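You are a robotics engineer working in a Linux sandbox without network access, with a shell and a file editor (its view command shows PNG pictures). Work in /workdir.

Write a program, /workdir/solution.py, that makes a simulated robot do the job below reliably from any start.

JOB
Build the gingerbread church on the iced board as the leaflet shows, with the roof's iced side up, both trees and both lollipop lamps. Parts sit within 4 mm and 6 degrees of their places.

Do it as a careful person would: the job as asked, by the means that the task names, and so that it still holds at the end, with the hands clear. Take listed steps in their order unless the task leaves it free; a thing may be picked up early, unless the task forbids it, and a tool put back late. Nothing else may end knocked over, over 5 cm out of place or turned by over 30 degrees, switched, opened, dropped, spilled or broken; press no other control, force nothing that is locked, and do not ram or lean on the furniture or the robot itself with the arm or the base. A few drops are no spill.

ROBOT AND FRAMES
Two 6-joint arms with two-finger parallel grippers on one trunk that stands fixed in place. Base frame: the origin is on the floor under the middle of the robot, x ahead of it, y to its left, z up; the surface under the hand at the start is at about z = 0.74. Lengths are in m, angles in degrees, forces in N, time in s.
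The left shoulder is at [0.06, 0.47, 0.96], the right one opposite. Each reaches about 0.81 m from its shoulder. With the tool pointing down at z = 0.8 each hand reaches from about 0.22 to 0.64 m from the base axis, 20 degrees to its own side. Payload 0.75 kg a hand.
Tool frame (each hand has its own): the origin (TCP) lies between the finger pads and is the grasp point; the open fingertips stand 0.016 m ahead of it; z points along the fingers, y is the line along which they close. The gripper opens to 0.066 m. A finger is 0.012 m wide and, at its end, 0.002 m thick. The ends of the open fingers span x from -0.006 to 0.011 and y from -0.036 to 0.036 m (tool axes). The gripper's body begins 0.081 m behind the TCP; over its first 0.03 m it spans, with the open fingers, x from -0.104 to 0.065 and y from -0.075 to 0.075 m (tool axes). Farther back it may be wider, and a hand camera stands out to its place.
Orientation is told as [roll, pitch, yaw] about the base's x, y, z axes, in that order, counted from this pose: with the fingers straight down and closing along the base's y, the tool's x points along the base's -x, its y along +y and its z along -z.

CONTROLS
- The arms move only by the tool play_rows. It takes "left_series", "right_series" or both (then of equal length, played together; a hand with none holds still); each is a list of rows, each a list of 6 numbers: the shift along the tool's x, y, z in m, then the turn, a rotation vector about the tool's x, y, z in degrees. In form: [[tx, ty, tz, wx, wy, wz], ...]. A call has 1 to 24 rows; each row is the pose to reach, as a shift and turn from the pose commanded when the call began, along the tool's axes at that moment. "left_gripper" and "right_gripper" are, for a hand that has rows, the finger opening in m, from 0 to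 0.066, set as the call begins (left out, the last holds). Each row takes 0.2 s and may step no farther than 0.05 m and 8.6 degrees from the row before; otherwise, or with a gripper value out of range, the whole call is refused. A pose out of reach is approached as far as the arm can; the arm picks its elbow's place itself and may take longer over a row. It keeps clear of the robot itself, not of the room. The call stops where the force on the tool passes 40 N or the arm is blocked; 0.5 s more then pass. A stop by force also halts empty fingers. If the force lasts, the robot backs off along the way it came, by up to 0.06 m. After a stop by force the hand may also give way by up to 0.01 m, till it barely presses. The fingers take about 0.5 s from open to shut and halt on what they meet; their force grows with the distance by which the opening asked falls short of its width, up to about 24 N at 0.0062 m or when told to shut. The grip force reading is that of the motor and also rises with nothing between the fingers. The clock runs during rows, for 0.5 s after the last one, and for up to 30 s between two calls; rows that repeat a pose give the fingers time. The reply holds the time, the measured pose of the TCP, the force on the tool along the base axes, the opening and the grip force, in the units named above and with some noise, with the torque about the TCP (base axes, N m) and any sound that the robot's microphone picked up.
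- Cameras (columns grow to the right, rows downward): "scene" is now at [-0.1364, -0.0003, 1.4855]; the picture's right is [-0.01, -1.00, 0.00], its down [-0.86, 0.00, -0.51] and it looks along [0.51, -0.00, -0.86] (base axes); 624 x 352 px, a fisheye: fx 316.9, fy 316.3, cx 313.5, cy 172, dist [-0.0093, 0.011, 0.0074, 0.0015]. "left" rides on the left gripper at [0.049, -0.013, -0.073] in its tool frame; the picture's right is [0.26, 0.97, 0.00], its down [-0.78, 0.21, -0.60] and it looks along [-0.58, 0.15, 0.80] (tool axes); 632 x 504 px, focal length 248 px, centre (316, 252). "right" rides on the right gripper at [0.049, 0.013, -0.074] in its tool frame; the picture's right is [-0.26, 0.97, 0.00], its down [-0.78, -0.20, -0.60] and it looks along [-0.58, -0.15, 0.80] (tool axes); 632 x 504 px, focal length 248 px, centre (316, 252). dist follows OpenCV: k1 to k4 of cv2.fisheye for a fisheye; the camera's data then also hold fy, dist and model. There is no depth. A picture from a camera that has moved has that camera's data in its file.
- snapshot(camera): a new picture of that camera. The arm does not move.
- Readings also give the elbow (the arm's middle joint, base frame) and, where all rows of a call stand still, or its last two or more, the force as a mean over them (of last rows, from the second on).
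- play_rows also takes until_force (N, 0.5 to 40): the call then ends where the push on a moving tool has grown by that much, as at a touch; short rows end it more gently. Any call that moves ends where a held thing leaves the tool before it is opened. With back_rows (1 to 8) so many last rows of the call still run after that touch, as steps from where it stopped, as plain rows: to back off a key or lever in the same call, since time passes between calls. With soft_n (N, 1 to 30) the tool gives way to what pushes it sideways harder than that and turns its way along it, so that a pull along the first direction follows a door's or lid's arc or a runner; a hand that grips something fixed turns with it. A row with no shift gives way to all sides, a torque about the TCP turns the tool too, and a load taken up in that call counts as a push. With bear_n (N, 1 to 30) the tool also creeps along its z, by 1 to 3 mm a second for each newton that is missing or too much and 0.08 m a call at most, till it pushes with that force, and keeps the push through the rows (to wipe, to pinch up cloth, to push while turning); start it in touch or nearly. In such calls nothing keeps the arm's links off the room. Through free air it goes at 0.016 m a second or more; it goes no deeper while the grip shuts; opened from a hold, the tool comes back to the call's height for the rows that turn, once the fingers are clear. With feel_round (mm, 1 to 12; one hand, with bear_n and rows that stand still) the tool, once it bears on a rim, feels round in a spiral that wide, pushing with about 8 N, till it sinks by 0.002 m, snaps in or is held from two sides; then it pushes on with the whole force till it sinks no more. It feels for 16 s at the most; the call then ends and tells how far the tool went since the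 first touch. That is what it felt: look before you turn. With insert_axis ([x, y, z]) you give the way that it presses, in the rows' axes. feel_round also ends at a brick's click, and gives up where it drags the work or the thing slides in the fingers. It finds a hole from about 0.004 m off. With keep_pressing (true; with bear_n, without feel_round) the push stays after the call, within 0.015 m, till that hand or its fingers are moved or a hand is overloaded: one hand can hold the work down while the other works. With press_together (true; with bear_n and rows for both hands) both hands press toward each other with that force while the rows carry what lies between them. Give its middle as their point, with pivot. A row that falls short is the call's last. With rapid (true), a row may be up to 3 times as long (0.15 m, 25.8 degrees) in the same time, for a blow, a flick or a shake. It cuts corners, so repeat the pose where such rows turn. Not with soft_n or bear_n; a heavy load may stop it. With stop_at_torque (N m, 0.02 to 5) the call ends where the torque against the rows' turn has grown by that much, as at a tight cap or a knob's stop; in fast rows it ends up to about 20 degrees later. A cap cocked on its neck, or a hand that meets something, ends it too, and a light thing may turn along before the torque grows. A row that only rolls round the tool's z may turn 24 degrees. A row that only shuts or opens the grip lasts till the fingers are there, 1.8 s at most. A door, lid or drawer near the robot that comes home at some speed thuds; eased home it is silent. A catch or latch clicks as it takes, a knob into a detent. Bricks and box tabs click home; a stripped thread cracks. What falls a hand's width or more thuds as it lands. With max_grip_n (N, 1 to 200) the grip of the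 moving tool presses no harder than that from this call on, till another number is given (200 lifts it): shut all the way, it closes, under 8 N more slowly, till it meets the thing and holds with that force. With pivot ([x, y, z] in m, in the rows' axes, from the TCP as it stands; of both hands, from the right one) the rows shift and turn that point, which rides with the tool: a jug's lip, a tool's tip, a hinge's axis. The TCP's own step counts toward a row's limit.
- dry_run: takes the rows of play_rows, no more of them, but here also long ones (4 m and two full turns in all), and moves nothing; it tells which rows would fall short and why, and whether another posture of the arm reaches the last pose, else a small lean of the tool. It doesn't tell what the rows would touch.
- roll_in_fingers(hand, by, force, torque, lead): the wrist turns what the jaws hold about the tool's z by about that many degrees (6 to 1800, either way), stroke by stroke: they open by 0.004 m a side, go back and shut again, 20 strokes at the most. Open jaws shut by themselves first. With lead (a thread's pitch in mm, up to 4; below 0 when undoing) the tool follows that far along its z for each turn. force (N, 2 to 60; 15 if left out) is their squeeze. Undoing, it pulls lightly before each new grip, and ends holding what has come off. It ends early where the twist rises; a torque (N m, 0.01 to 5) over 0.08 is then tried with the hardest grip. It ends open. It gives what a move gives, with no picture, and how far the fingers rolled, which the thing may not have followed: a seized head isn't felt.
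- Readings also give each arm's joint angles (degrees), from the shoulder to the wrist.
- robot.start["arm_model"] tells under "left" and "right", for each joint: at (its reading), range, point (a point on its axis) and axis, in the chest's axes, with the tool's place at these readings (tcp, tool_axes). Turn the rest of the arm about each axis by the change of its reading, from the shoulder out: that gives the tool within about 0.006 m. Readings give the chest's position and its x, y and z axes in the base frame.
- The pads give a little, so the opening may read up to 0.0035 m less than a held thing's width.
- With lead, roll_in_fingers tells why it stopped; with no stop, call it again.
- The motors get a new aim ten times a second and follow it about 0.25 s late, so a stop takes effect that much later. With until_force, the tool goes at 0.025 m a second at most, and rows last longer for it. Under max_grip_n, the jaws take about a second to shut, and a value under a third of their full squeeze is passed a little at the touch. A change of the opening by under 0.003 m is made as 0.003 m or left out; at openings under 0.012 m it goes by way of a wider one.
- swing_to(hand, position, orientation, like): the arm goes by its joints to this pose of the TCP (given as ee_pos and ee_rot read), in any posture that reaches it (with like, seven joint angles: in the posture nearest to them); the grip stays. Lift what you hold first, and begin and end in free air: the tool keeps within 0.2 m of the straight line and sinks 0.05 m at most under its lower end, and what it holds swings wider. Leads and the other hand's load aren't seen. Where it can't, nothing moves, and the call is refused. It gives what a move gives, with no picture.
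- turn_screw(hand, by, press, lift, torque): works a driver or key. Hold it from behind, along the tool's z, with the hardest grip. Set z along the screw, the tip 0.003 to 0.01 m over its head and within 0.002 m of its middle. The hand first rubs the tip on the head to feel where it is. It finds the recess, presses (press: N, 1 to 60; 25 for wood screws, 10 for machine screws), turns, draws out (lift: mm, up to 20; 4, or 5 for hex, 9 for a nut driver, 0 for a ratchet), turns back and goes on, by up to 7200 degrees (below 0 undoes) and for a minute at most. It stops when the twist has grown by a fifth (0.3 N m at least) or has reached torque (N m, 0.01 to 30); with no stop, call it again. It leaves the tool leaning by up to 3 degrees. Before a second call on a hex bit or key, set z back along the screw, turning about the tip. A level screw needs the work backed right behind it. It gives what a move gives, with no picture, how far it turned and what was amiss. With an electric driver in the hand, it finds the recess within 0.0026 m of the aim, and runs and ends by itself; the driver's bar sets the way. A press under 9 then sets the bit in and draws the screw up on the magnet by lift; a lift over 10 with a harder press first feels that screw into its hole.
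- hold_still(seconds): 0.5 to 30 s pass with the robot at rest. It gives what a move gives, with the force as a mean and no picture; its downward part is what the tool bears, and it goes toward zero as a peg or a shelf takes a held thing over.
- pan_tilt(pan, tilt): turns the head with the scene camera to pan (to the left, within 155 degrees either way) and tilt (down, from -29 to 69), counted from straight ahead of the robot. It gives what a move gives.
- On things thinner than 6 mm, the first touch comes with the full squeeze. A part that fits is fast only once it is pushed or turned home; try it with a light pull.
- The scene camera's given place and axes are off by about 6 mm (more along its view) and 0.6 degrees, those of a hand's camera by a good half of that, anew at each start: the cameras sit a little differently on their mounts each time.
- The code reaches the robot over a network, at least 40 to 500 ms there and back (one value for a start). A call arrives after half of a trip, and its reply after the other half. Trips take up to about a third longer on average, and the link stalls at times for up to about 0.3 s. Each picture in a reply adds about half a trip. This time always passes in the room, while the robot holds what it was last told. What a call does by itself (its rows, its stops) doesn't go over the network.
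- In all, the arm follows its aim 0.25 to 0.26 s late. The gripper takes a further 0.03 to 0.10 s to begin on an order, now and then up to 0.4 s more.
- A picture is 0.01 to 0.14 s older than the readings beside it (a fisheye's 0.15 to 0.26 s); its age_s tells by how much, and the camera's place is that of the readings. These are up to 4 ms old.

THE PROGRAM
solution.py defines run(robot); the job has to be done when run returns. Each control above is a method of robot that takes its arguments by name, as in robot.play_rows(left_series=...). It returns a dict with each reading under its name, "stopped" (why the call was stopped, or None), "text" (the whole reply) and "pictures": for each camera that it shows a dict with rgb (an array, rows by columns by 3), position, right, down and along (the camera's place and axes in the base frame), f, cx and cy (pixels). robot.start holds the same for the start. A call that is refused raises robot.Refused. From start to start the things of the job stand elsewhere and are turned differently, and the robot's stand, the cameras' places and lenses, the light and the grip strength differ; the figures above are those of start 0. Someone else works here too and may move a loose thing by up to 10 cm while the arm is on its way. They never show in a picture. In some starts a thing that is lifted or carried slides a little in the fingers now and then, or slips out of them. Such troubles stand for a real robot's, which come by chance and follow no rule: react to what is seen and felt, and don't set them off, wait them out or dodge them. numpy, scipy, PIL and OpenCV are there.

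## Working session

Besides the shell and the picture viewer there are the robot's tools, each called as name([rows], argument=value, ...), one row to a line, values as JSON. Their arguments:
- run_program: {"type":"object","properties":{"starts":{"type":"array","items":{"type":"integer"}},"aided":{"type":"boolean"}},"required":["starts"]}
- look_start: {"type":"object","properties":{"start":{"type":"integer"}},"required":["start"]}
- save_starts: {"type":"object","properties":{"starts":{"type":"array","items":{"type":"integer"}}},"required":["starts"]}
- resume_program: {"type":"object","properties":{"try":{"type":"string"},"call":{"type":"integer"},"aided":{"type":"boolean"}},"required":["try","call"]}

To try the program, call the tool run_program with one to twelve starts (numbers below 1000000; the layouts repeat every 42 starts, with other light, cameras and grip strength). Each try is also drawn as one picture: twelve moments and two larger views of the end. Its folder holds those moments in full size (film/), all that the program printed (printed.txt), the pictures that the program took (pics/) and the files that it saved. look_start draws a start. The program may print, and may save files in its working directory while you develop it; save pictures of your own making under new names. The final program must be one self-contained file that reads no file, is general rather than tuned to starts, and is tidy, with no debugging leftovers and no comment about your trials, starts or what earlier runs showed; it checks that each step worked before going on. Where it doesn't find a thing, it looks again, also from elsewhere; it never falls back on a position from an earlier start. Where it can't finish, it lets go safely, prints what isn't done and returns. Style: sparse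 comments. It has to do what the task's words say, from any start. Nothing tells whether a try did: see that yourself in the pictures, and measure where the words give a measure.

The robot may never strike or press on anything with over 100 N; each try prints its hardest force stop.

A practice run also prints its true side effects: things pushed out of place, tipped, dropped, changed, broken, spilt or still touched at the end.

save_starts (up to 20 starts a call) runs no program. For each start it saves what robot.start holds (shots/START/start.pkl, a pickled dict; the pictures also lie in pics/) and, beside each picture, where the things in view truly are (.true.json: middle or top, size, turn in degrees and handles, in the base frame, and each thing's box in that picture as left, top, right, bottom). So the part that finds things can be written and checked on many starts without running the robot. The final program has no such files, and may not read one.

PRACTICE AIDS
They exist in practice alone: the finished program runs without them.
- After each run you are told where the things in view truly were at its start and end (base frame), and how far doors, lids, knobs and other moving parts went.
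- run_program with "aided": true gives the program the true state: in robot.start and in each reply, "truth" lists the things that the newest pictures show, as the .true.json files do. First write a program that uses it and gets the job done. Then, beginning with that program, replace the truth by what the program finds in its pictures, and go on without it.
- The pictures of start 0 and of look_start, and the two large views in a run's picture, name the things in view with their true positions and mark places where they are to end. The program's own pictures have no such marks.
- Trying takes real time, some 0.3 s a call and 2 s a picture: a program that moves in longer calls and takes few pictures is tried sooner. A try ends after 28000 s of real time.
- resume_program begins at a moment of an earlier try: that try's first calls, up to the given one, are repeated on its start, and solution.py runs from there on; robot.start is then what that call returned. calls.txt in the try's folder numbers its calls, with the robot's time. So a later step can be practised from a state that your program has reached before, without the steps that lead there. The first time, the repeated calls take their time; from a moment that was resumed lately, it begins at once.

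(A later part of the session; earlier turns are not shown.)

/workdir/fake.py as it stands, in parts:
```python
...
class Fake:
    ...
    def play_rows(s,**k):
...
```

```bash
cd /workdir && grep -h "arm stopped" runs/*/printed.txt | sed 's/[0-9.]\+/N/g' | sort | uniq -c | sort -rn | head -20; cat src/g_routes.py src/h_sight.py
```

```text
      2 Trying again: the right arm stopped: out of reach
      2 Trying again: the left arm stopped: out of reach
      1 Trying again: the right arm stopped: stopped in row N (right hand): the held thing left the tool; the commanded pose is now the measured one
      1 Trying again: the left arm stopped: stopped in row N (left hand): the held thing left the tool; the commanded pose is now the measured one


# ---------------------------------------------------------------- getting about

PLATFORM = Shape().box((500, 1400, 130), BLACK, shift(-45, 0, 705), step=900).done()
MAST = Shape().box((300, 400, 900), BLACK, shift(-180, 0, 800), step=900).done()
ARM_BASE = Shape().box((210, 210, 90), BLACK, shift(z=-135), step=900).box((110, 110, 70), BLACK, shift(z=-45), step=900).done()
TABLE_TOP = Shape().box((1000, 1800, 60), WOOD, shift(600, 0, 680), step=900).done()
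LEAFLET = Shape().box((60, 520, 340), WHITE, shift(110, -220, -8) @ turn('y', 15) @ shift(30), step=900).done()
UNSEEN = Shape().box((400, 1400, 90), WOOD, shift(400, 0, 740), step=900).done()


class Routes(Motion):
    """Moves through free air around everything that is known."""

    def __init__(self, robot):
        super().__init__(robot)
        self.rng = np.random.default_rng(0)
        self.leaflet_anchor, self.surveyed = None, False

    def home(self, hand):
        return inverse(hand.side, shift(370, 450 if hand.side == 'left' else -450, 1070) @ DOWN)[0]

    def obstacles(self, without=(), arms=(), extra=()):
        placed = self.world.placed(without) + [(PLATFORM, EYE), (MAST, EYE), (TABLE_TOP, EYE), *extra]
        placed += [(ARM_BASE, moved(EYE, SHOULDER[side])) for side in SIDES] + [s for hand in arms for s in hand.placed()]
        if self.leaflet_anchor is not None:
            placed.append((LEAFLET, self.leaflet_anchor))
        return Obstacles(placed + ([] if self.surveyed else [(UNSEEN, EYE)]))

    def route(self, hand, goal, margin):
        """Corners of a joint-space path; it may come as close as its two ends are only near them."""
        obstacles = self.obstacles([hand.held], [self.other(hand)])
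        ends = [hand.q, goal]
        end_poses = [forward(hand.side, q) for q in ends]
        end_room = [obstacles.clearance(hand.skin(q), reach=margin) for q in ends]
        if end_room[1] < 0:
            return None

        def free(q):
            T = forward(hand.side, q)
            need = min(margin, *(room - 1.5 + 0.12 * max(sum(apart(T, E)) - 15, 0) for E, room in zip(end_poses, end_room)))
            return obstacles.clearance(hand.skin(q), reach=margin) >= need - 0.01

        @functools.cache
        def passable(i, j):
            a, b = nodes[i], nodes[j]
            count = int(np.abs(b - a) @ [0.55, 0.55, 0.4, 0.25, 0.25, 0.12] / (16 * MM)) + 2
            return all(free(a + t * (b - a)) for t in self.rng.permutation(np.arange(1, count + 1) / count))

        vias = [moved(T @ shift(z=-back), [0, 0, up * MM] + inward * MM * unit(SHOULDER[hand.side] - T[:3, 3]))
                for T in end_poses for back, up, inward in ((0, 45, 0), (45, 0, 0), (30, 110, 30), (0, 200, 70), (110, 30, 30))]
        qs, margins = inverse(hand.side, np.array(vias))
        raised = [np.r_[a[0], a[1] - up * DEG, a[2], b[3:]] for a in ends for up, b in ((10, a), (30, ends[0]), (30, ends[1]))]
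        nodes = ends + list(qs[margins > 0]) + raised + [self.home(hand)]
        for _ in range(3):
            Q = np.array(nodes) * [1, 1, 1, 0.5, 0.6, 0.35]
            lengths = norm(Q[:, None] - Q) + 0.12
            while True:
                before = shortest_path(lengths, indices=0, return_predecessors=True)[1]
                chain = [1]
                while before[chain[0]] >= 0:
                    chain.insert(0, int(before[chain[0]]))
                bad = next((edge for edge in zip(chain, chain[1:]) if not passable(*edge)), None)
                if not bad:
                    break
                lengths[bad] = lengths[bad[::-1]] = 0
            if len(chain) > 1:
                return [nodes[k] for k in chain[1:]]
            mixes = [nodes[a] + (nodes[b] - nodes[a]) * self.rng.random(6) - [0, 0.3, 0, 0, 0, 0] * self.rng.random(6)
                     for a, b in self.rng.integers(len(nodes), size=(24, 2))]
            nearby = [end + self.rng.normal(0, 9 * DEG, 6) for _ in range(12) for end in ends]
            for samples in (mixes, nearby):
                nodes += [q for q in np.clip(samples, LOWEST, HIGHEST) if free(q)][:8]
        return None

    def travel(self, hand, goal, opening=None):
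        """Moves to true joint angles if there is a free way."""
        present, hand.opening = hand.opening, opening or hand.opening
        corners = self.route(hand, goal, 22) or self.route(hand, goal, 10)
        hand.opening = present
        if corners:
            self.follow(hand, self.joint_path(hand, corners, 30 if hand.held else 42), opening=opening)
            if hand.adrift or apart(forward(hand.side, goal), forward(hand.side, hand.q))[0] > 8:
                self.anchor(hand, goal - hand.joints.local)
        return bool(corners)

    def go(self, hand, T, opening=None):
        goal, margin = hand.solve(T)
        if margin < -3 or not self.travel(hand, goal, opening):
            raise Failed('no free way for the %s arm' % hand.side)

    def park(self, hand):
        """Sends the arm home; the other one makes way first if it has to."""
        if np.abs(hand.q - self.home(hand)).max() > 4 * DEG and not self.travel(hand, self.home(hand)):
            self.travel(self.other(hand), self.home(self.other(hand)))
            self.go(hand, forward(hand.side, self.home(hand)))


# ---------------------------------------------------------------- finding things

RACKS = {
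    'left tray': [(kind, shift(x, y)) for kind, x, ys in (('nave wall', 0, (0, 66)), ('gable', 0, (134, 200)),
                                                          ('roof panel', -170, (134, 200))) for y in ys]
                 + [('candy cane', shift(-170, 66, 13) @ turn('y', 90))],
    'right tray': [(tier + kind, shift(x, -y)) for kind, x in ((' tower wall', 0), (' tree half', -115))
                   for tier, y in zip(('lower', 'lower', 'upper', 'upper'), RACK_PITCH)]
                  + [('cross', shift(-230, -185, 12) @ turn('z', 90))],
}
LOOSE = ('cap', 'spire', 'lollipop', 'lollipop')
RESTS = {'cap': [EYE], 'spire': [EYE, turn('y', 99)], 'lollipop': [turn('y', 83), EYE],
         'candy cane': [turn('y', 90)]}
PLATE_RESTS = [turn('x', 90), turn('x', -90), EYE]
TELLTALE = {'spire': WAFFLE, 'lollipop': YELLOW, 'cross': YELLOW, 'candy cane': RED, 'lower tree half': GREEN,
            'upper tree half': GREEN}


def template(items):
    return (np.concatenate([apply(T, SHAPES[kind].core[:24]) for kind, T in items]),
            np.concatenate([SHAPES[kind].core_hue[:24] for kind, _ in items]))


def board_template():
    icing = np.stack(np.meshgrid(np.linspace(-124, 124, 13), np.linspace(-92, 92, 10), [0]), -1).reshape(-1, 3) * MM
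    beads = SHAPES['board'].balls[1::2, :3]
    icing = icing[norm(icing[:, None] - beads).min(1) > 13 * MM]
    return np.r_[icing, beads], np.r_[np.full(len(icing), BLUE), np.full(len(beads), WHITE)]


class Sight(Routes):
    """Takes pictures, picks viewpoints and searches for things."""

    def __init__(self, robot):
        super().__init__(robot)
        world = self.world
        self.neck = Body(world, 'neck', None, EYE, spread(0, 0))
        self.head = Body(world, 'camera', self.neck, EYE, spread(0.6, (5, 5, 9)))
        self.board, *self.trays = (Body(world, kind, None, EYE, spread(0, 0)) for kind in ('board', *RACKS))
        self.parts = [Body(world, kind, tray, T, spread((0.5, 0.2, 5 if kind == 'cross' else 0.4), (0.7, 0.3, 0.3)))
                      for tray in self.trays for kind, T in RACKS[tray.kind]]
        self.parts += [Body(world, kind, None, EYE, spread(0, 0)) for kind in LOOSE]
        self.things = [self.board, *self.trays, *self.parts]
        for b in self.things:
            b.known = False
        self.gains = {}
        self.lens = {side: Picture(robot.start['pictures'][side], np.ones(3)) for side in SIDES}

    def picture(self, name, camera):
        data = self.robot.snapshot(camera=name)['pictures'][name]
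        if name == 'scene':
            self.neck.local = read_camera(data)
        else:
            hand = self.hands[SIDES.index(name)]
            hand.read(read_camera(data) @ inv(hand.mount))
        if name not in self.gains:
            self.gains[name] = Picture(data, np.ones(3)).balance(camera.pose)
        return Picture(data, self.gains[name])

    def look(self, hand, suspects=()):
        """Takes a picture and fits what is near; the suspects may have slid or been pushed."""
        picture, eye = self.picture(hand.side, hand.camera), hand.camera.pose[:3, 3]
        saved = self.world.save()
        self.world.absorb(picture, hand.camera, [b for b in self.things if b in suspects or norm(b.middle - eye) < 380 * MM])
        if not self.surveyed and self.world.agreement() < World.GOOD - 0.05:
            self.world.load(saved)
            return None
        for body in suspects:
            if body.seen > 25 and body.fit < World.GOOD:
                if body.parent in [h.tool for h in self.hands]:
                    self.world.refit(picture, hand.camera, body, spread((1.5, 7, 1.5), (4, 0.5, 4)), body.parent.pose)
                else:
                    sigma = spread(3, 4) if body in self.parts else level(3, 8)
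                    self.world.refit(picture, hand.camera, body, sigma, moved(EYE, body.middle))
        for body in self.things:
            if body.seen > 40:
                body.strikes = 0 if body.fit > World.GOOD else body.strikes + (body.fit < World.FAIR)
        return picture

    def find_big(self, picture, body):
        """Searches the head camera's picture for the board or a tray with what stands in its racks."""
        standing = [(b.kind, b.local) for b in self.parts if b.parent is body]
        if body is self.board:
            points = [np.concatenate(column) for column in zip(board_template(), *[template([item]) for item in standing])]
            T, spans = shift(450, 50, 750), (250, 400, 180)
        else:
            points, T, spans = template(standing), shift(500, 300 if body is self.trays[0] else -100, 748), (220, 330, 36)
        for steps, blur in (((12, 12, 9), 3), ((4, 4, 3), 1.5), ((1.5, 1.5, 1), 1)):
            score, T = picture.sweep(self.head.pose, *points, T, spans, steps, blur)
            spans = 1.5 * np.array(steps)
        if body is self.board:
            score, T = max((picture.sweep(self.head.pose, *points, T @ turn('z', a), (8, 8, 3), (2, 2, 1), 1) for a in (0, 180)),
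                           key=lambda found: found[0])
        if score < 0.25:
            return False
        self.world.attach(body, None, T, level(2.5, 14))
        for b in self.parts:
            b.known |= b.parent is body
        return True

    def hunt(self, body, picture, camera):
        """Tries resting poses at each unexplained patch of the body's colour. Returns whether one fitted."""
        world, shape, eye = self.world, body.shape, camera.pose
        hue, body.known = TELLTALE.get(body.kind, BROWN), False
        count, labels, stats, _ = cv2.connectedComponentsWithStats((picture.hue_map(hue, 1) > 0.6).astype(np.uint8))
        scenery, guesses = world.scenery(eye), []
        for k in 1 + np.argsort(-stats[1:, 4])[:30]:
            if stats[k, 4] < 12:
                break
            rays = picture.rays(eye, self.rng.permutation(np.argwhere(labels == k)[:, ::-1])[:300])
            rays = rays[np.isin(scenery.hue[scenery.cast(rays)[1]], (ANY, WOOD, BLUE, WHITE))]
            if len(rays) < max(10, min(stats[k, 4], 300) / 4) or rays[:, 2].mean() > -0.2:
                continue
            for rest in RESTS.get(body.kind, PLATE_RESTS):
                anchor = apply(rest, shape.core[shape.core_hue == hue].mean(0))
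                height = TABLE + 5 * MM + anchor[2] - apply(rest, shape.corners)[:, 2].min()
                spot = eye[:3, 3] + rays.mean(0) * (height - eye[2, 3]) / rays[:, 2].mean()
                if 0.15 < spot[0] < 0.75 and abs(spot[1]) < 0.85 and norm(spot - eye[:3, 3]) < 0.45:
                    points, step = apply(rest, shape.core) - anchor, 1 + shape.radius / MM / 20
                    score, T = picture.sweep(eye, points, shape.core_hue, moved(EYE, spot), (4 * step, 4 * step, 180), (step, step, 4), 1)
                    guesses.append((score, T @ moved(rest, -anchor)))
        saved, best = world.save(), (0, None, 0)
        others = [b for b in self.parts if b.known]
        for score, T in sorted(guesses, key=lambda guess: -guess[0])[:4]:
            if score < 0.45:
                break
            for sigma in (spread((4, 4, 12), 4), spread((2, 2, 5), 2.5)):
                world.attach(body, None, T, sigma, moved(EYE, apply(T, shape.middle)))
                world.update(picture, camera, [body], guess=world.coarse_step(picture, camera, [body]))
                T = body.pose
            evidence, core = (body.fit - 0.5) * body.seen, apply(T, shape.core)
            if body.fit > 0.58 and evidence > max(best[0], 8) and picture.shows(picture.pixels(eye, core)).all():
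                if all(np.mean(b.shape.distance(apply(inv(b.pose), core)) < MM) < 0.1 for b in others):
                    best = evidence, world.save(), body.fit
            world.load(saved)
        if best[1]:
            body.fit = best[2]
            world.load(best[1])
            world.loosen(body, spread(3, 3), moved(EYE, body.middle))
        return body.known

    def viewpoints(self, hand, focus, distances, count, extra=(), elevations=(8, 70), room=15):
        """Free postures whose camera has the focus before or between the open fingers."""
        azimuth, elevation, roll, aim, distance = self.rng.uniform(*zip((0, 360), elevations, (0, 360), (4, 32), distances), (3000, 5)).T
        sight = Rotation.from_euler('ZYZ', np.c_[azimuth, 90 + elevation, roll], degrees=True)
        poses = np.tile(EYE, (len(aim), 1, 1))
        poses[:, :3, :3] = (sight * Rotation.from_rotvec(np.outer(aim, [0, DEG, 0]))).as_matrix()
        poses[:, :3, 3] = focus - sight.apply(np.outer(distance, [0, 0, MM])) - poses[:, :3, :3] @ hand.camera.local[:3, 3]
        qs, margins = hand.solve(poses)
        obstacles = self.obstacles(arms=[self.other(hand)], extra=extra)
        free = (q for q in qs[margins > 5][:400] if obstacles.clearance(hand.skin(q, Hand.WIDE), reach=room + 1) > room)
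        return list(itertools.islice(free, count))

    def best_views(self, hand, bodies, error, candidates):
        """Sorts postures by the variance that a picture of the bodies would leave in `error` (rows over the state)."""
        world, present, ranked = self.world, hand.joints.q, []
        G = np.concatenate([world.jacobian(b) for b in bodies])
        prior, cross = G @ world.P @ G.T, error @ world.P @ G.T
        for q in candidates:
            hand.joints.q = q - hand.joints.local
            found = world.outlines(self.lens[hand.side], hand.camera, bodies, 0)
            wobble = np.tile(adjoint(hand.camera.pose) * spread(0.15, 0.6), (len(bodies), 1))
            H = np.zeros_like(prior)
            for b, o in found.items():
                k = slice(6 * bodies.index(b), 6 * bodies.index(b) + 6)
                H[k, k] = (o.jacobian.T * o.trust * np.where(o.faint, 0.1, 0.7)) @ o.jacobian
            noise = wobble @ wobble.T + block_diag(*[sight_error(b, hand.camera.pose) for b in bodies])
            gain = np.linalg.solve(np.eye(len(H)) + H @ (prior + noise), H)
            left = np.trace(error @ world.P @ error.T - cross @ gain @ cross.T)
            ranked.append(np.sqrt(max(left, 0)) * (1 + 0.05 * norm(hand.joints.q - present)))
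        hand.joints.q = present
        return [candidates[k] for k in np.argsort(ranked)]

    def watch(self, hand, focus, bodies, error, distances=(140, 270), suspects=(), **limits):
        """Takes a picture from the most telling viewpoint that the arm can get to."""
        for q in self.best_views(hand, bodies, error, self.viewpoints(hand, focus, distances, 24, **limits))[:4]:
            if self.travel(hand, q, Hand.WIDE):
                return self.look(hand, suspects)
        return None

    def error_rows(self, body, others, frame, levers):
        """Rows over the state: the body's error against the others, in mm, at a frame with these levers for turns."""
        J = self.world.jacobian(body) - np.mean([self.world.jacobian(b) for b in others], axis=0)
        return np.r_[levers, np.ones(3) / MM][:, None] * (adjoint(inv(frame)) @ J)

    def uncertainty(self, error):
        return np.sqrt(np.trace(error @ self.world.P @ error.T))
```

```bash
cd /workdir && cat > solution.py <<'E'
def run(robot):
    for side in ('left', 'right'):
        out = []
        for g in (0.016, 0.0032, 0.016, 0.0032, 0.016, 0.0028, 0.016, 0.0025, 0.016, 0.0):
            r = robot.play_rows(**{side + '_series': [[0] * 6] * 4, side + '_gripper': g}, max_grip_n=200)
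            if g < 0.01:
                out.append((g * 1000, round(r[side + '_opening'] * 1000, 1), r[side + '_gripper_force']))
        print(side, out)
E
```

```text
(no output)
```

run_program(starts=[28,6,2,9,14], aided=true)

```text
start 28: the program ran to its end; ended at 33 s after 20 calls; force stops 0; side effects: none; picture: runs/048_start28/film.png
truly, at the start (base frame, m): iced cake board middle [0.489, 0.032, 0.751], turned -88.0 degrees; gingerbread gable middle [0.51, 0.43, 0.804], turned 0.0 degrees; nave wall middle [0.51, 0.296, 0.781], turned 0.0 degrees; roof panel middle [0.34, 0.43, 0.785], turned 0.0 degrees; tower wall middle [0.534, -0.166, 0.81], turned 2.0 degrees; tower wall middle [0.54, -0.299, 0.81], turned 2.0 degrees; cookie tree half middle [0.419, -0.17, 0.779], turned 2.0 degrees; cookie tree half middle [0.425, -0.304, 0.785], turned 2.0 degrees; lollipop middle [0.298, 0.191, 0.751], turned 145.0 degrees; gingerbread gable middle [0.51, 0.364, 0.804], turned 0.0 degrees; nave wall middle [0.51, 0.23, 0.781], turned 0.0 degrees; roof panel middle [0.34, 0.364, 0.785], turned 0.0 degrees; tower wall middle [0.537, -0.232, 0.81], turned 2.0 degrees; tower wall middle [0.543, -0.365, 0.81], turned 2.0 degrees; cookie tree half middle [0.422, -0.236, 0.779], turned 2.0 degrees; cookie tree half middle [0.428, -0.37, 0.785], turned 2.0 degrees
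truly, at the end (base frame, m): iced cake board middle [0.489, 0.032, 0.751], turned -88.0 degrees; gingerbread gable middle [0.51, 0.43, 0.804], turned 0.0 degrees; nave wall middle [0.51, 0.296, 0.781], turned 0.0 degrees; roof panel middle [0.34, 0.43, 0.785], turned 0.0 degrees; tower wall middle [0.534, -0.166, 0.81], turned 2.0 degrees; tower wall middle [0.54, -0.299, 0.81], turned 2.0 degrees; cookie tree half middle [0.419, -0.17, 0.779], turned 2.0 degrees; cookie tree half middle [0.425, -0.304, 0.785], turned 2.0 degrees; lollipop middle [0.298, 0.191, 0.751], turned 145.0 degrees; gingerbread gable middle [0.51, 0.364, 0.804], turned 0.0 degrees; nave wall middle [0.51, 0.23, 0.781], turned 0.0 degrees; roof panel middle [0.34, 0.364, 0.785], turned 0.0 degrees; tower wall middle [0.537, -0.232, 0.81], turned 2.0 degrees; tower wall middle [0.543, -0.365, 0.81], turned 2.0 degrees; cookie tree half middle [0.422, -0.236, 0.779], turned 2.0 degrees; cookie tree half middle [0.428, -0.37, 0.785], turned 2.0 degrees
left [(3.2, 2.3, 0.1), (3.2, 2.6, 0.0), (2.8, 3.2, 0.0), (2.5, 2.4, 0.1), (0.0, 0.0, 23.9)]
right [(3.2, 2.2, 0.0), (3.2, 2.4, 0.1), (2.8, 2.7, 0.1), (2.5, 1.6, 0.2), (0.0, 0.0, 25.7)]

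start 6: the program ran to its end; ended at 39 s after 20 calls; force stops 0; side effects: none; picture: runs/048_start6/film.png
truly, at the start (base frame, m): iced cake board middle [0.502, 0.041, 0.751], turned -89.0 degrees; gingerbread gable middle [0.56, 0.43, 0.804], turned 0.0 degrees; nave wall middle [0.56, 0.296, 0.781], turned 0.0 degrees; roof panel middle [0.39, 0.43, 0.785], turned 0.0 degrees; tower wall middle [0.571, -0.163, 0.81], turned 1.0 degrees; tower wall middle [0.574, -0.297, 0.81], turned 1.0 degrees; cookie tree half middle [0.456, -0.165, 0.779], turned 1.0 degrees; cookie tree half middle [0.459, -0.299, 0.785], turned 1.0 degrees; lollipop middle [0.316, 0.172, 0.746], turned 38.0 degrees; gingerbread gable middle [0.56, 0.364, 0.804], turned 0.0 degrees; nave wall middle [0.56, 0.23, 0.781], turned 0.0 degrees; roof panel middle [0.39, 0.364, 0.785], turned 0.0 degrees; tower wall middle [0.573, -0.229, 0.81], turned 1.0 degrees; tower wall middle [0.575, -0.363, 0.81], turned 1.0 degrees; cookie tree half middle [0.458, -0.231, 0.779], turned 1.0 degrees; cookie tree half middle [0.46, -0.365, 0.785], turned 1.0 degrees
truly, at the end (base frame, m): iced cake board middle [0.502, 0.041, 0.751], turned -89.0 degrees; gingerbread gable middle [0.56, 0.43, 0.804], turned 0.0 degrees; nave wall middle [0.56, 0.296, 0.781], turned 0.0 degrees; roof panel middle [0.39, 0.43, 0.785], turned 0.0 degrees; tower wall middle [0.571, -0.163, 0.81], turned 1.0 degrees; tower wall middle [0.574, -0.297, 0.81], turned 1.0 degrees; cookie tree half middle [0.456, -0.165, 0.779], turned 1.0 degrees; cookie tree half middle [0.459, -0.299, 0.785], turned 1.0 degrees; lollipop middle [0.316, 0.172, 0.746], turned 38.0 degrees; gingerbread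 gable middle [0.56, 0.364, 0.804], turned 0.0 degrees; nave wall middle [0.56, 0.23, 0.781], turned 0.0 degrees; roof panel middle [0.39, 0.364, 0.785], turned 0.0 degrees; tower wall middle [0.573, -0.229, 0.81], turned 1.0 degrees; tower wall middle [0.575, -0.363, 0.81], turned 1.0 degrees; cookie tree half middle [0.458, -0.231, 0.779], turned 1.0 degrees; cookie tree half middle [0.46, -0.365, 0.785], turned 1.0 degrees
left [(3.2, 3.6, 0.1), (3.2, 3.0, 0.1), (2.8, 1.8, 0.1), (2.5, 1.8, 0.0), (0.0, 0.0, 25.9)]
right [(3.2, 3.8, 0.0), (3.2, 3.6, 0.1), (2.8, 3.4, 0.0), (2.5, 2.8, 0.1), (0.0, 0.0, 25.7)]

start 2: the program ran to its end; ended at 40 s after 20 calls; force stops 0; side effects: none; picture: runs/048_start2/film.png
truly, at the start (base frame, m): iced cake board middle [0.505, 0.03, 0.751], turned -90.0 degrees; gingerbread gable middle [0.56, 0.43, 0.804], turned 0.0 degrees; nave wall middle [0.56, 0.296, 0.781], turned 0.0 degrees; roof panel middle [0.39, 0.43, 0.785], turned 0.0 degrees; tower wall middle [0.6, -0.166, 0.81], turned 7.0 degrees; tower wall middle [0.616, -0.299, 0.81], turned 7.0 degrees; cookie tree half middle [0.486, -0.18, 0.779], turned 7.0 degrees; cookie tree half middle [0.502, -0.313, 0.785], turned 7.0 degrees; lollipop middle [0.442, 0.216, 0.757], turned 159.0 degrees; gingerbread gable middle [0.56, 0.364, 0.804], turned 0.0 degrees; nave wall middle [0.56, 0.23, 0.781], turned 0.0 degrees; roof panel middle [0.39, 0.364, 0.785], turned 0.0 degrees; tower wall middle [0.608, -0.232, 0.81], turned 7.0 degrees; tower wall middle [0.624, -0.365, 0.81], turned 7.0 degrees; cookie tree half middle [0.494, -0.245, 0.779], turned 7.0 degrees; cookie tree half middle [0.51, -0.378, 0.785], turned 7.0 degrees
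truly, at the end (base frame, m): iced cake board middle [0.505, 0.03, 0.751], turned -90.0 degrees; gingerbread gable middle [0.56, 0.43, 0.804], turned 0.0 degrees; nave wall middle [0.56, 0.296, 0.781], turned 0.0 degrees; roof panel middle [0.39, 0.43, 0.785], turned 0.0 degrees; tower wall middle [0.6, -0.166, 0.81], turned 7.0 degrees; tower wall middle [0.616, -0.299, 0.81], turned 7.0 degrees; cookie tree half middle [0.486, -0.18, 0.779], turned 7.0 degrees; cookie tree half middle [0.502, -0.313, 0.785], turned 7.0 degrees; lollipop middle [0.442, 0.216, 0.757], turned 159.0 degrees; gingerbread gable middle [0.56, 0.364, 0.804], turned 0.0 degrees; nave wall middle [0.56, 0.23, 0.781], turned 0.0 degrees; roof panel middle [0.39, 0.364, 0.785], turned 0.0 degrees; tower wall middle [0.608, -0.232, 0.81], turned 7.0 degrees; tower wall middle [0.624, -0.365, 0.81], turned 7.0 degrees; cookie tree half middle [0.494, -0.245, 0.779], turned 7.0 degrees; cookie tree half middle [0.51, -0.378, 0.785], turned 7.0 degrees
left [(3.2, 3.8, 0.1), (3.2, 3.4, 0.1), (2.8, 3.1, 0.1), (2.5, 2.2, 0.1), (0.0, 0.0, 21.0)]
right [(3.2, 3.4, 0.0), (3.2, 2.9, 0.0), (2.8, 3.6, 0.0), (2.5, 3.2, 0.0), (0.0, 0.0, 20.9)]

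start 9: the program ran to its end; ended at 36 s after 20 calls; force stops 0; side effects: none; picture: runs/048_start9/film.png
truly, at the start (base frame, m): iced cake board middle [0.42, 0.021, 0.751], turned -85.0 degrees; gingerbread gable middle [0.46, 0.43, 0.804], turned 0.0 degrees; nave wall middle [0.46, 0.296, 0.781], turned 0.0 degrees; roof panel middle [0.29, 0.43, 0.785], turned 0.0 degrees; tower wall middle [0.47, -0.176, 0.81], turned 3.0 degrees; tower wall middle [0.477, -0.31, 0.81], turned 3.0 degrees; cookie tree half middle [0.355, -0.182, 0.779], turned 3.0 degrees; cookie tree half middle [0.362, -0.316, 0.785], turned 3.0 degrees; lollipop middle [0.368, 0.221, 0.757], turned -93.0 degrees; gingerbread gable middle [0.46, 0.364, 0.804], turned 0.0 degrees; nave wall middle [0.46, 0.23, 0.781], turned 0.0 degrees; roof panel middle [0.29, 0.364, 0.785], turned 0.0 degrees; tower wall middle [0.474, -0.242, 0.81], turned 3.0 degrees; tower wall middle [0.481, -0.376, 0.81], turned 3.0 degrees; cookie tree half middle [0.359, -0.248, 0.779], turned 3.0 degrees; cookie tree half middle [0.366, -0.382, 0.785], turned 3.0 degrees
truly, at the end (base frame, m): iced cake board middle [0.42, 0.021, 0.751], turned -85.0 degrees; gingerbread gable middle [0.46, 0.43, 0.804], turned 0.0 degrees; nave wall middle [0.46, 0.296, 0.781], turned 0.0 degrees; roof panel middle [0.29, 0.43, 0.785], turned 0.0 degrees; tower wall middle [0.47, -0.176, 0.81], turned 3.0 degrees; tower wall middle [0.477, -0.31, 0.81], turned 3.0 degrees; cookie tree half middle [0.355, -0.182, 0.779], turned 3.0 degrees; cookie tree half middle [0.362, -0.316, 0.785], turned 3.0 degrees; lollipop middle [0.368, 0.221, 0.757], turned -93.0 degrees; gingerbread gable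 middle [0.46, 0.364, 0.804], turned 0.0 degrees; nave wall middle [0.46, 0.23, 0.781], turned 0.0 degrees; roof panel middle [0.29, 0.364, 0.785], turned 0.0 degrees; tower wall middle [0.474, -0.242, 0.81], turned 3.0 degrees; tower wall middle [0.481, -0.376, 0.81], turned 3.0 degrees; cookie tree half middle [0.359, -0.248, 0.779], turned 3.0 degrees; cookie tree half middle [0.366, -0.382, 0.785], turned 3.0 degrees
left [(3.2, 4.2, 0.1), (3.2, 2.1, 0.1), (2.8, 2.5, 0.0), (2.5, 2.9, 0.0), (0.0, 0.0, 20.6)]
right [(3.2, 2.7, 0.2), (3.2, 3.4, 0.0), (2.8, 2.7, 0.0), (2.5, 3.4, 0.0), (0.0, 0.0, 18.8)]

start 14: the program ran to its end; ended at 35 s after 20 calls; force stops 0; side effects: none; picture: runs/048_start14/film.png
truly, at the start (base frame, m): iced cake board middle [0.459, -0.025, 0.751], turned -89.0 degrees; gingerbread gable middle [0.51, 0.38, 0.804], turned 0.0 degrees; nave wall middle [0.51, 0.246, 0.781], turned 0.0 degrees; roof panel middle [0.34, 0.38, 0.785], turned 0.0 degrees; tower wall middle [0.532, -0.215, 0.81], turned 1.0 degrees; tower wall middle [0.534, -0.349, 0.81], turned 1.0 degrees; cookie tree half middle [0.417, -0.216, 0.779], turned 1.0 degrees; cookie tree half middle [0.419, -0.35, 0.785], turned 1.0 degrees; lollipop middle [0.361, 0.123, 0.749], turned 100.0 degrees; gingerbread gable middle [0.51, 0.314, 0.804], turned 0.0 degrees; nave wall middle [0.51, 0.18, 0.781], turned 0.0 degrees; roof panel middle [0.34, 0.314, 0.785], turned 0.0 degrees; tower wall middle [0.533, -0.281, 0.81], turned 1.0 degrees; tower wall middle [0.534, -0.415, 0.81], turned 1.0 degrees; cookie tree half middle [0.418, -0.282, 0.779], turned 1.0 degrees; cookie tree half middle [0.419, -0.416, 0.785], turned 1.0 degrees
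truly, at the end (base frame, m): iced cake board middle [0.459, -0.025, 0.751], turned -89.0 degrees; gingerbread gable middle [0.51, 0.38, 0.804], turned 0.0 degrees; nave wall middle [0.51, 0.246, 0.781], turned 0.0 degrees; roof panel middle [0.34, 0.38, 0.785], turned 0.0 degrees; tower wall middle [0.532, -0.215, 0.81], turned 1.0 degrees; tower wall middle [0.534, -0.349, 0.81], turned 1.0 degrees; cookie tree half middle [0.417, -0.216, 0.779], turned 1.0 degrees; cookie tree half middle [0.419, -0.35, 0.785], turned 1.0 degrees; lollipop middle [0.361, 0.123, 0.749], turned 100.0 degrees; gingerbread gable middle [0.51, 0.314, 0.804], turned 0.0 degrees; nave wall middle [0.51, 0.18, 0.781], turned 0.0 degrees; roof panel middle [0.34, 0.314, 0.785], turned 0.0 degrees; tower wall middle [0.533, -0.281, 0.81], turned 1.0 degrees; tower wall middle [0.534, -0.415, 0.81], turned 1.0 degrees; cookie tree half middle [0.418, -0.282, 0.779], turned 1.0 degrees; cookie tree half middle [0.419, -0.416, 0.785], turned 1.0 degrees
left [(3.2, 4.0, 0.1), (3.2, 4.0, 0.0), (2.8, 2.0, 0.1), (2.5, 2.0, 0.0), (0.0, 0.0, 21.9)]
right [(3.2, 4.2, 0.0), (3.2, 2.2, 0.1), (2.8, 2.4, 0.1), (2.5, 2.9, 0.1), (0.0, 0.0, 21.5)]
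```

```bash
cd /workdir && cat > solution.py <<'E'
def run(robot):
    for g in (0.0026, 0.009, 0.0026, 0.009, 0.0026, 0.009, 0.0025, 0.009, 0.0025, 0.009, 0.0025, 0.009, 0.0024, 0.009, 0.0024):
        r = robot.play_rows(left_series=[[0] * 6] * 4, left_gripper=g, max_grip_n=200)
        if g < 0.008:
            print(g, r['left_opening'], r['left_gripper_force'])
E
```

```text
(no output)
```

resume_program(try="039_start28", call=44)

```text
start 28: the program ran to its end; ended at 137 s after 15 calls; force stops 0; side effects: church lamp broken; church lamp is still touched; picture: runs/049_start28/film.png
truly, at the start (base frame, m): iced cake board middle [0.489, 0.032, 0.751], turned -88.0 degrees; gingerbread gable middle [0.51, 0.43, 0.804], turned 0.0 degrees; nave wall middle [0.51, 0.296, 0.781], turned 0.0 degrees; roof panel middle [0.34, 0.43, 0.785], turned 0.0 degrees; tower wall middle [0.534, -0.166, 0.81], turned 2.0 degrees; tower wall middle [0.54, -0.299, 0.81], turned 2.0 degrees; cookie tree half middle [0.419, -0.17, 0.779], turned 2.0 degrees; cookie tree half middle [0.425, -0.304, 0.785], turned 2.0 degrees; lollipop middle [0.298, 0.191, 0.751], turned 145.0 degrees; gingerbread gable middle [0.51, 0.364, 0.804], turned 0.0 degrees; nave wall middle [0.51, 0.23, 0.781], turned 0.0 degrees; roof panel middle [0.34, 0.364, 0.785], turned 0.0 degrees; tower wall middle [0.537, -0.232, 0.81], turned 2.0 degrees; tower wall middle [0.543, -0.365, 0.81], turned 2.0 degrees; cookie tree half middle [0.422, -0.236, 0.779], turned 2.0 degrees; cookie tree half middle [0.428, -0.37, 0.785], turned 2.0 degrees
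truly, at the end (base frame, m): iced cake board middle [0.489, 0.032, 0.751], turned -88.0 degrees; gingerbread gable middle [0.51, 0.43, 0.804], turned 0.0 degrees; nave wall middle [0.51, 0.296, 0.781], turned 0.0 degrees; roof panel middle [0.34, 0.43, 0.785], turned 0.0 degrees; tower wall middle [0.534, -0.166, 0.81], turned 2.0 degrees; tower wall middle [0.54, -0.299, 0.81], turned 2.0 degrees; cookie tree half middle [0.419, -0.17, 0.779], turned 2.0 degrees; cookie tree half middle [0.425, -0.304, 0.785], turned 2.0 degrees; lollipop middle [0.292, 0.191, 0.75], turned -169.0 degrees; gingerbread gable middle [0.51, 0.364, 0.804], turned 0.0 degrees; nave wall middle [0.51, 0.23, 0.781], turned 0.0 degrees; roof panel middle [0.34, 0.364, 0.785], turned 0.0 degrees; tower wall middle [0.537, -0.232, 0.81], turned 2.0 degrees; tower wall middle [0.543, -0.365, 0.81], turned 2.0 degrees; cookie tree half middle [0.422, -0.236, 0.779], turned 2.0 degrees; cookie tree half middle [0.428, -0.37, 0.785], turned 2.0 degrees
0.0026 0.0041 6.1
0.0026 0.0041 6.0
0.0026 0.0041 6.0
0.0025 0.0041 5.4
0.0025 0.0041 5.4
0.0025 0.0031 31.5
0.0024 0.0035 5.1
0.0024 0.0034 4.6
```

```bash
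cd /workdir && cat dbg.py && cat rp.py && cat fake.py
```

```text
import pickle, time, traceback, base64, zlib, sys
LOG = open('log.txt', 'w')
STOP_AFTER, STATE, SKIP = 99, None, ()
#OPTIONS
np.set_printoptions(suppress=True, linewidth=220, precision=2)


class Tap:
    def __init__(s, robot):
        s.robot, s.start, s.Refused, s.n, s.truth, s.clock, s.t0 = robot, robot.start, robot.Refused, 0, [], 0, time.time()

    def __getattr__(s, name):
        def call(**k):
            s.n += 1
            r = getattr(s.robot, name)(**k)
            s.truth, s.clock = r.get('truth', s.truth) if name == 'snapshot' else s.truth, r.get('clock', s.clock)
            if r['stopped'] or 'sound' in r or 'out of reach' in r['text']:
                say('!!', name, r['stopped'], r.get('sound'), [l for l in r['text'].split('\n') if not l.startswith(('left_', 'right_', 'chest', 'head', 'clock', 'left joints', 'right joints'))], r['left_ee_pos'], r['right_ee_pos'])
            return r
        return call


def say(*a):
    print('%4d %5.0f %4.0f' % (TAP.n, TAP.clock, time.time() - TAP.t0), *a, file=LOG, flush=True)


def six(T):
    d = logm(T)
    return '[%5.1f %5.1f %5.1f mm %5.1f %5.1f %5.1f deg]' % (*d[3:] / MM, *d[:3] / DEG)


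def traced(name, show):
    inner = getattr(Builder, name)

    def outer(s, *a, **k):
        t = time.time()
        try:
            r = inner(s, *a, **k)
        except Failed as e:
            say('FAILED in', name, e)
            raise
        text = show(s, r, *a, **k)
        if text:
            say(name, text, '(%.1fs)' % (time.time() - t) if time.time() - t > 4 else '')
        return r
    setattr(Builder, name, outer)


def show_look(s, picture, hand, *a, **k):
    if picture is None:
        return 'REJECTED %.2f' % s.world.agreement()
    seen = [b for b in s.things if b.seen]
    found = s.world.outlines(picture, hand.camera, seen, 3)
    im = cv2.resize(np.clip(picture.rgb, 0, 255).astype(np.uint8), None, fx=2, fy=2, interpolation=cv2.INTER_CUBIC)
    for o in found.values():
        for p, w in zip(o.pixels, o.match(np.zeros(len(o.hue)), 0.9)[1]):
            cv2.circle(im, tuple(((p * 2 + .5) * 16).round().astype(int)), 14, (0, 255, 255) if w > .4 else (255, 0, 255), -1, cv2.LINE_AA, 4)
    cv2.imwrite('v%04d.jpg' % TAP.n, im[::-1, ::-1, ::-1], [cv2.IMWRITE_JPEG_QUALITY, 80])
    short = lambda b: ''.join(w[:2] for w in b.kind.split()) + str(s.things.index(b))
    return hand.side[0] + ' ' + ' '.join('%s:%.0f/%d' % (short(b), 100 * b.fit, b.seen) for b in seen)


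def true_error(s, b):
    d = [(np.array(t['centre']) - b.middle, t.get('tilt'), t['yaw']) for t in TAP.truth if t['name'].split()[-1] == b.kind.split()[-1]]
    d = min(d, key=lambda x: norm(x[0])) if d else None
    return '%s tilt %s yaw %s' % ((d[0] / MM).round(1), d[1], d[2]) if d and norm(d[0]) < 0.05 else '-'


def checkpoint(s):
    W, ix = s.world, lambda b: None if b is None else s.world.bodies.index(b)
    state = dict(n=TAP.n, P=W.P, bodies=[(ix(b.parent), b.local, b.known) for b in W.bodies], parts=[ix(g.part) for g in ALL_GOALS],
                 hands=[({k: v for k, v in vars(h).items() if isinstance(v, (np.ndarray, int, float))}, ix(h.held), h.joints.q) for h in s.hands],
                 own={k: v for k, v in vars(s).items() if k in ('gains', 'leaflet_anchor', 'surveyed')},
                 start={**{k: v for k, v in TAP.start.items() if '_ee_' in k}, 'pictures': {c: {**p, 'rgb': p['rgb'].shape} if not isinstance(p['rgb'], tuple) else p for c, p in TAP.start['pictures'].items()}})
    for p in state['start']['pictures'].values():
        p['rgb'] = p['rgb'] if isinstance(p['rgb'], tuple) else p['rgb'].shape
    pickle.dump(state, open('state%04d.pkl' % TAP.n, 'wb'))
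    say('checkpoint', TAP.n)


def restore(s, state):
    W = s.world
    W.P, TAP.n = state['P'], state['n']
    for b, (parent, local, known) in zip(W.bodies, state['bodies']):
        b.parent, b.local, b.known = None if parent is None else W.bodies[parent], local, known
    for g, k in zip(ALL_GOALS, state['parts']):
        g.part = None if k is None else W.bodies[k]
    for h, (values, held, q) in zip(s.hands, state['hands']):
        vars(h).update({k: v for k, v in values.items() if np.shape(v) == np.shape(getattr(h, k))})
        h.held, h.joints.q = None if held is None else W.bodies[held], q
    vars(s).update(state['own'])


def part_off(s, hand):
    goal, release = s.now
    B, got = s.board.pose, hand.held.pose @ inv(release)
    want = B @ goal.target((got - B @ goal.target())[2, 3] / MM)
    return six(pose(B[:3, :3].T @ got[:3, :3] @ want[:3, :3].T @ B[:3, :3], B[:3, :3].T @ (got - want)[:3, 3]))


def show_line(s, ok, hand, T, *a, **k):
    e = pose((hand.tool.pose @ inv(T))[:3, :3], (hand.tool.pose - T)[:3, 3])
    extra = 'part ' + part_off(s, hand) if hand.held and getattr(s, 'now', None) else ''
    return '%s off %s f %s %s' % (hand.side[0], six(e), np.array(s.reply[hand.side + '_ft_force']), extra)


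inner_seat, inner_install = Builder.seat, Builder.install


def seat(s, goal, hand, release, **k):
    s.now = goal, release
    try:
        return inner_seat(s, goal, hand, release, **k)
    finally:
        s.now = None


def install(s, goal):
    k = ALL_GOALS.index(goal)
    if k >= STOP_AFTER:
        raise SystemExit
    checkpoint(s)
    say('=====', k, goal.kind)
    inner_install(s, goal)
    if goal.part:
        say('placed', k, goal.kind, six(inv(goal.at) @ goal.part.local), 'true-est', true_error(s, goal.part))


Builder.seat, Builder.install = seat, install
traced('look', show_look)
traced('line', show_line)
def show_sink(s, r, hand, mm):
    goal, release = s.now
    return 'part %s step %.1f f %s' % (part_off(s, hand), mm, np.array(s.reply[hand.side + '_ft_force']))


traced('sink', show_sink)
traced('peck', lambda s, r, goal, hand, place, top, bottom: '%s %s %s' % (goal.kind, top, 'through' if r else 'CAUGHT'))
traced('grip', lambda s, r, hand, opening, *a, **k: '%s %s -> %.1f' % (hand.side[0], opening, hand.opening))
traced('hunt', lambda s, r, b, *a, **k: '%s %s %.2f %s %s' % (b.kind, b.middle.round(3) * 1000, b.fit, b.pose[:3, 2], true_error(s, b)) if r else '')
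traced('plan', lambda s, r, part, goal: ' > '.join('%s %s dir %s' % (h.side[0], (G[:3, 3] / MM).round(0), G[:3, 2]) for h, G, w, at in r[0]) + ' release ' + six(r[1]))
traced('take', lambda s, r, hand, part, G, w: '%s %s' % (part.kind, six(inv(G) @ inv(part.local))))
traced('survey', lambda s, r: ' '.join('\n   %s %s %s' % (h.side, h.joints.local / DEG, six(inv(h.mount) @ h.camera.local)) for h in s.hands) + ' '.join('\n   %s %s %s' % (b.kind, b.known, b.middle.round(4) * 1000) for b in [s.board] + s.parts[-4:]))
traced('confirm', lambda s, r, b, *a, **k: '%s %s true-est %s' % (b.kind, r, true_error(s, b)))
traced('straighten', lambda s, r, g: '%s %s' % (g.kind, g.part and six(inv(g.at) @ g.part.local)))
traced('anchor', lambda s, r, h, q: '%s adrift %s off %s' % (h.side, h.adrift, (h.joints.q - q) / DEG))
traced('inspect', lambda s, r: 'done')
traced('seat', lambda s, r, *a, **k: '')
traced('lose', lambda s, r, b: b.kind)
traced('search', lambda s, r, b: b.kind)
traced('measure_held', lambda s, r, hand, *a, **k: '%s in hand %s true-est %s' % (hand.held.kind, six(inv(hand.held.local)), true_error(s, hand.held)))
traced('carry', lambda s, r, *a: '')
traced('close_on', lambda s, r, *a: '')
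traced('uncertainty', lambda s, r, e: '%.2f' % r)
traced('draw_board_near', lambda s, r: '%s %.1f' % (s.board.pose[:3, 3] * 1000, heading(s.board.pose)))


inner_follow, MOVES = Motion.follow, []


def follow(s, hand, path, *a, **k):
    q0 = hand.joints.q.copy()
    inner_follow(s, hand, path, *a, **k)
    if sys._getframe(1).f_code.co_name == 'peck':
        say('line', show_line(s, 0, hand, forward(hand.side, path[-1])))
    MOVES.append((TAP.n, hand.side, q0, np.array(path) - hand.joints.local, hand.command.copy(), hand.joints.q.copy(), hand.held and hand.held.kind))


Motion.follow = follow


def run(robot):
    global TAP, ALL_GOALS
    TAP = Tap(robot)
    state = STATE and pickle.loads(zlib.decompress(base64.b64decode(STATE)))
    if state:
        TAP.start = {**state['start'], 'pictures': {c: {**p, 'rgb': np.zeros(p['rgb'], np.uint8)} for c, p in state['start']['pictures'].items()}}
    builder = Builder(TAP)
    ALL_GOALS = list(builder.goals)
    builder.goals = [g for k, g in enumerate(ALL_GOALS) if k not in SKIP]
    try:
        if state:
            restore(builder, state)
            builder.survey = builder.draw_board_near = lambda: None
        try:
            builder.build()
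        except Failed as e:
            print('Giving up:', e)
        builder.finish()
        for k, g in enumerate(ALL_GOALS):
            if g.part:
                say('final', k, g.kind, six(inv(g.at) @ g.part.local), 'miss %.2f' % g.miss())
        if TAP.truth:
            for name in ('scene', 'left', 'right'):
                TAP.snapshot(camera=name)
                say('truth', name, TAP.truth)
    except SystemExit:
        pass
    except Exception:
        say(traceback.format_exc())
        print(traceback.format_exc()[-600:])
    pickle.dump(MOVES, open('moves.pkl', 'wb'))
    say('end', [h.joints.local / DEG for h in builder.hands])
    print('calls', TAP.n, 'real %.0f s' % (time.time() - TAP.t0), 'cpu %.0f' % time.process_time())
"""Offline access to a run's pictures with the world of a checkpoint."""
from dev import *
import json
class Still:
    class Refused(Exception): pass
def builder(run,n):
    st=pickle.load(open(f'runs/{run}/state{n:04d}.pkl','rb'));R=Still()
    R.start={**st['start'],'pictures':{c:{**p,'rgb':np.zeros(p['rgb'],np.uint8)} for c,p in st['start']['pictures'].items()}}
    B=Builder(R);W=B.world;W.P=st['P'].copy()
    for b,(parent,local,known) in zip(W.bodies,st['bodies']): b.parent,b.local,b.known=None if parent is None else W.bodies[parent],local,known
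    for g,k in zip(B.goals,st['parts']): g.part=None if k is None else W.bodies[k]
    for h,(values,held,q) in zip(B.hands,st['hands']):
        vars(h).update({k:v for k,v in values.items() if np.shape(v)==np.shape(getattr(h,k))});h.held,h.joints.q=None if held is None else W.bodies[held],q
    vars(B).update(st['own']);B.run=run
    calls=[l.split() for l in open(f'runs/{run}/calls.txt')];ids=[int(c[0]) for c in calls if 'snapshot' in c[-1]]
    B.files=dict(zip(ids,[f for f in sorted(glob.glob(f'runs/{run}/pics/*.json'),key=lambda f:int(os.path.basename(f).split('_')[0])) if '/000_' not in f and 'true' not in f]))
    B.moves=pickle.load(open(f'runs/{run}/moves.pkl','rb'))
    return B
def shot(B,n):
    f=B.files[n];d=json.load(open(f));d['rgb']=load(f[:-4]+'png');side=f[:-5].split('_')[-1];hand=B.hands[SIDES.index(side)]
    for m in B.moves:
        if m[0]<=n: B.hands[SIDES.index(m[1])].joints.q=m[5]
    B.robot.snapshot=lambda camera:{'pictures':{camera:d}}
    return hand
"""Kinematic stand-in for the robot, with vision replaced by the truth: tests planning only."""
from dev import *
import warnings;warnings.simplefilter("ignore")
class Fake:
    class Refused(Exception): pass
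    def __init__(s,n):
        s.start=start(n);s.T={d:read_tool(s.start,d) for d in SIDES};s.open={d:.066 for d in SIDES};s.calls=0;s.rows=0;s.width=6
    def reply(s):
        r={'stopped':None,'text':''};s.calls+=1
        for d in SIDES:
            r[d+'_ee_pos']=s.T[d][:3,3].tolist();r[d+'_ee_rot']=Rotation.from_matrix((s.T[d]@DOWN)[:3,:3]).as_euler('xyz',degrees=True).tolist();r[d+'_opening']=s.open[d]
        return r
    def pan_tilt(s,**k): return s.reply()
    def swing_to(s,hand,position,orientation,like):
        s.T[hand]=pose(Rotation.from_euler('xyz',orientation,degrees=True).as_matrix(),position)@DOWN;return s.reply()
    def play_rows(s,**k):
        for d in SIDES:
            if d+'_series' in k:
                R=np.array(k[d+'_series']);P=[EYE]+[expm(np.r_[r[3:]*DEG,r[:3]]) for r in R];s.rows+=len(R)
                for a,b in zip(P,P[1:]):
                    mm,dg=apart(a,b);assert mm<50 and dg<8.6,(mm,dg)
                s.T[d]=s.T[d]@P[-1]
                if d+'_gripper' in k: s.open[d]=k[d+'_gripper'] or (s.width-2)*MM
        return s.reply()
LAY=pickle.load(open('tmp/loose.pkl','rb')) if os.path.exists('tmp/loose.pkl') else {}
class Dry(Builder):
    def __init__(s,n):
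        super().__init__(Fake(n));s.n=n;s.notes=[];s.looks=0
        for h in s.hands: h.lead[:]=0;h.learn=lambda *a:None
    def survey(s):
        L=true_layout(s.n)
        for h in s.hands: s.anchor(h,s.home(h))
        for b in [s.board]+s.trays: s.world.attach(b,None,L[b.kind],level(.3,1))
        for b in s.parts: b.known=b.parent is not None
        for b,T in zip(s.parts[-4:],loose_poses(s.n,L)): s.world.attach(b,None,T,level(1,1))
        s.leaflet_anchor=s.trays[0].pose;s.surveyed=True
    def look(s,hand,suspects=()):
        s.looks+=1
        for b in s.things: b.fit,b.seen=.8,100
        return True
    def watch(s,hand,focus,bodies,error,distances=(140,270),suspects=(),**limits):
        v=s.viewpoints(hand,focus,distances,3,**limits)
        if not any(s.travel(hand,q,66) for q in v): s.notes.append('noview')
        s.world.P*=1e-3
        return s.look(hand)
    def search(s,part): part.known=True;s.notes.append('aside %s'%(part.middle*1000).round())
    def close_on(s,hand,body,G,width): s.robot.width=width;super().close_on(hand,body,G,width)
    def plan(s,part,goal):
        t=time.time();holds,rel=super().plan(part,goal)
        if part.parent not in [h.tool for h in s.hands]: s.notes.append(''.join(h[0].side[0].upper() for h in holds)+('(%.0f)'%(time.time()-t) if time.time()-t>5 else ''))
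        return holds,rel
def rest(kind,R,xy,z0):
    T=R.copy();T[:3,3]=np.r_[xy,z0-apply(R,SHAPES[kind].corners)[:,2].min()];return T
def loose_poses(n,L):
    out=[L['right tray']@shift(-230,-20,6),L['right tray']@shift(-230,-110,0)];rng=np.random.default_rng(n)
    if n%42 in (11,18,20,28,41): out[1]=L['right tray']@rest('spire',turn('z',rng.uniform(0,360))@turn('y',99),[-.23,-.11],0)
    lol=LAY[n%42][:2];out+=lol
    for x in (-145,-210)[:2-len(lol)]: out.append(L['left tray']@shift(x,0,0))
    return out
if __name__=='__main__':
    for n in map(int,sys.argv[1:]):
        t=time.time();B=Dry(n);B.survey();x0=B.board.pose[0,3]
        try:
            B.draw_board_near()
            for g in B.goals: B.tidy_up();B.install(g)
        except Failed as e: B.notes.append('FAILED '+str(e))
        print(n,'bx %.3f->%.3f by %.2f'%(x0,B.board.pose[0,3],B.board.pose[1,3]),' '.join(B.notes),'MB %d'%(__import__('resource').getrusage(0).ru_maxrss/1000),'calls',B.robot.calls,'rows',B.robot.rows,'%.0fs'%(time.time()-t),flush=True)
```

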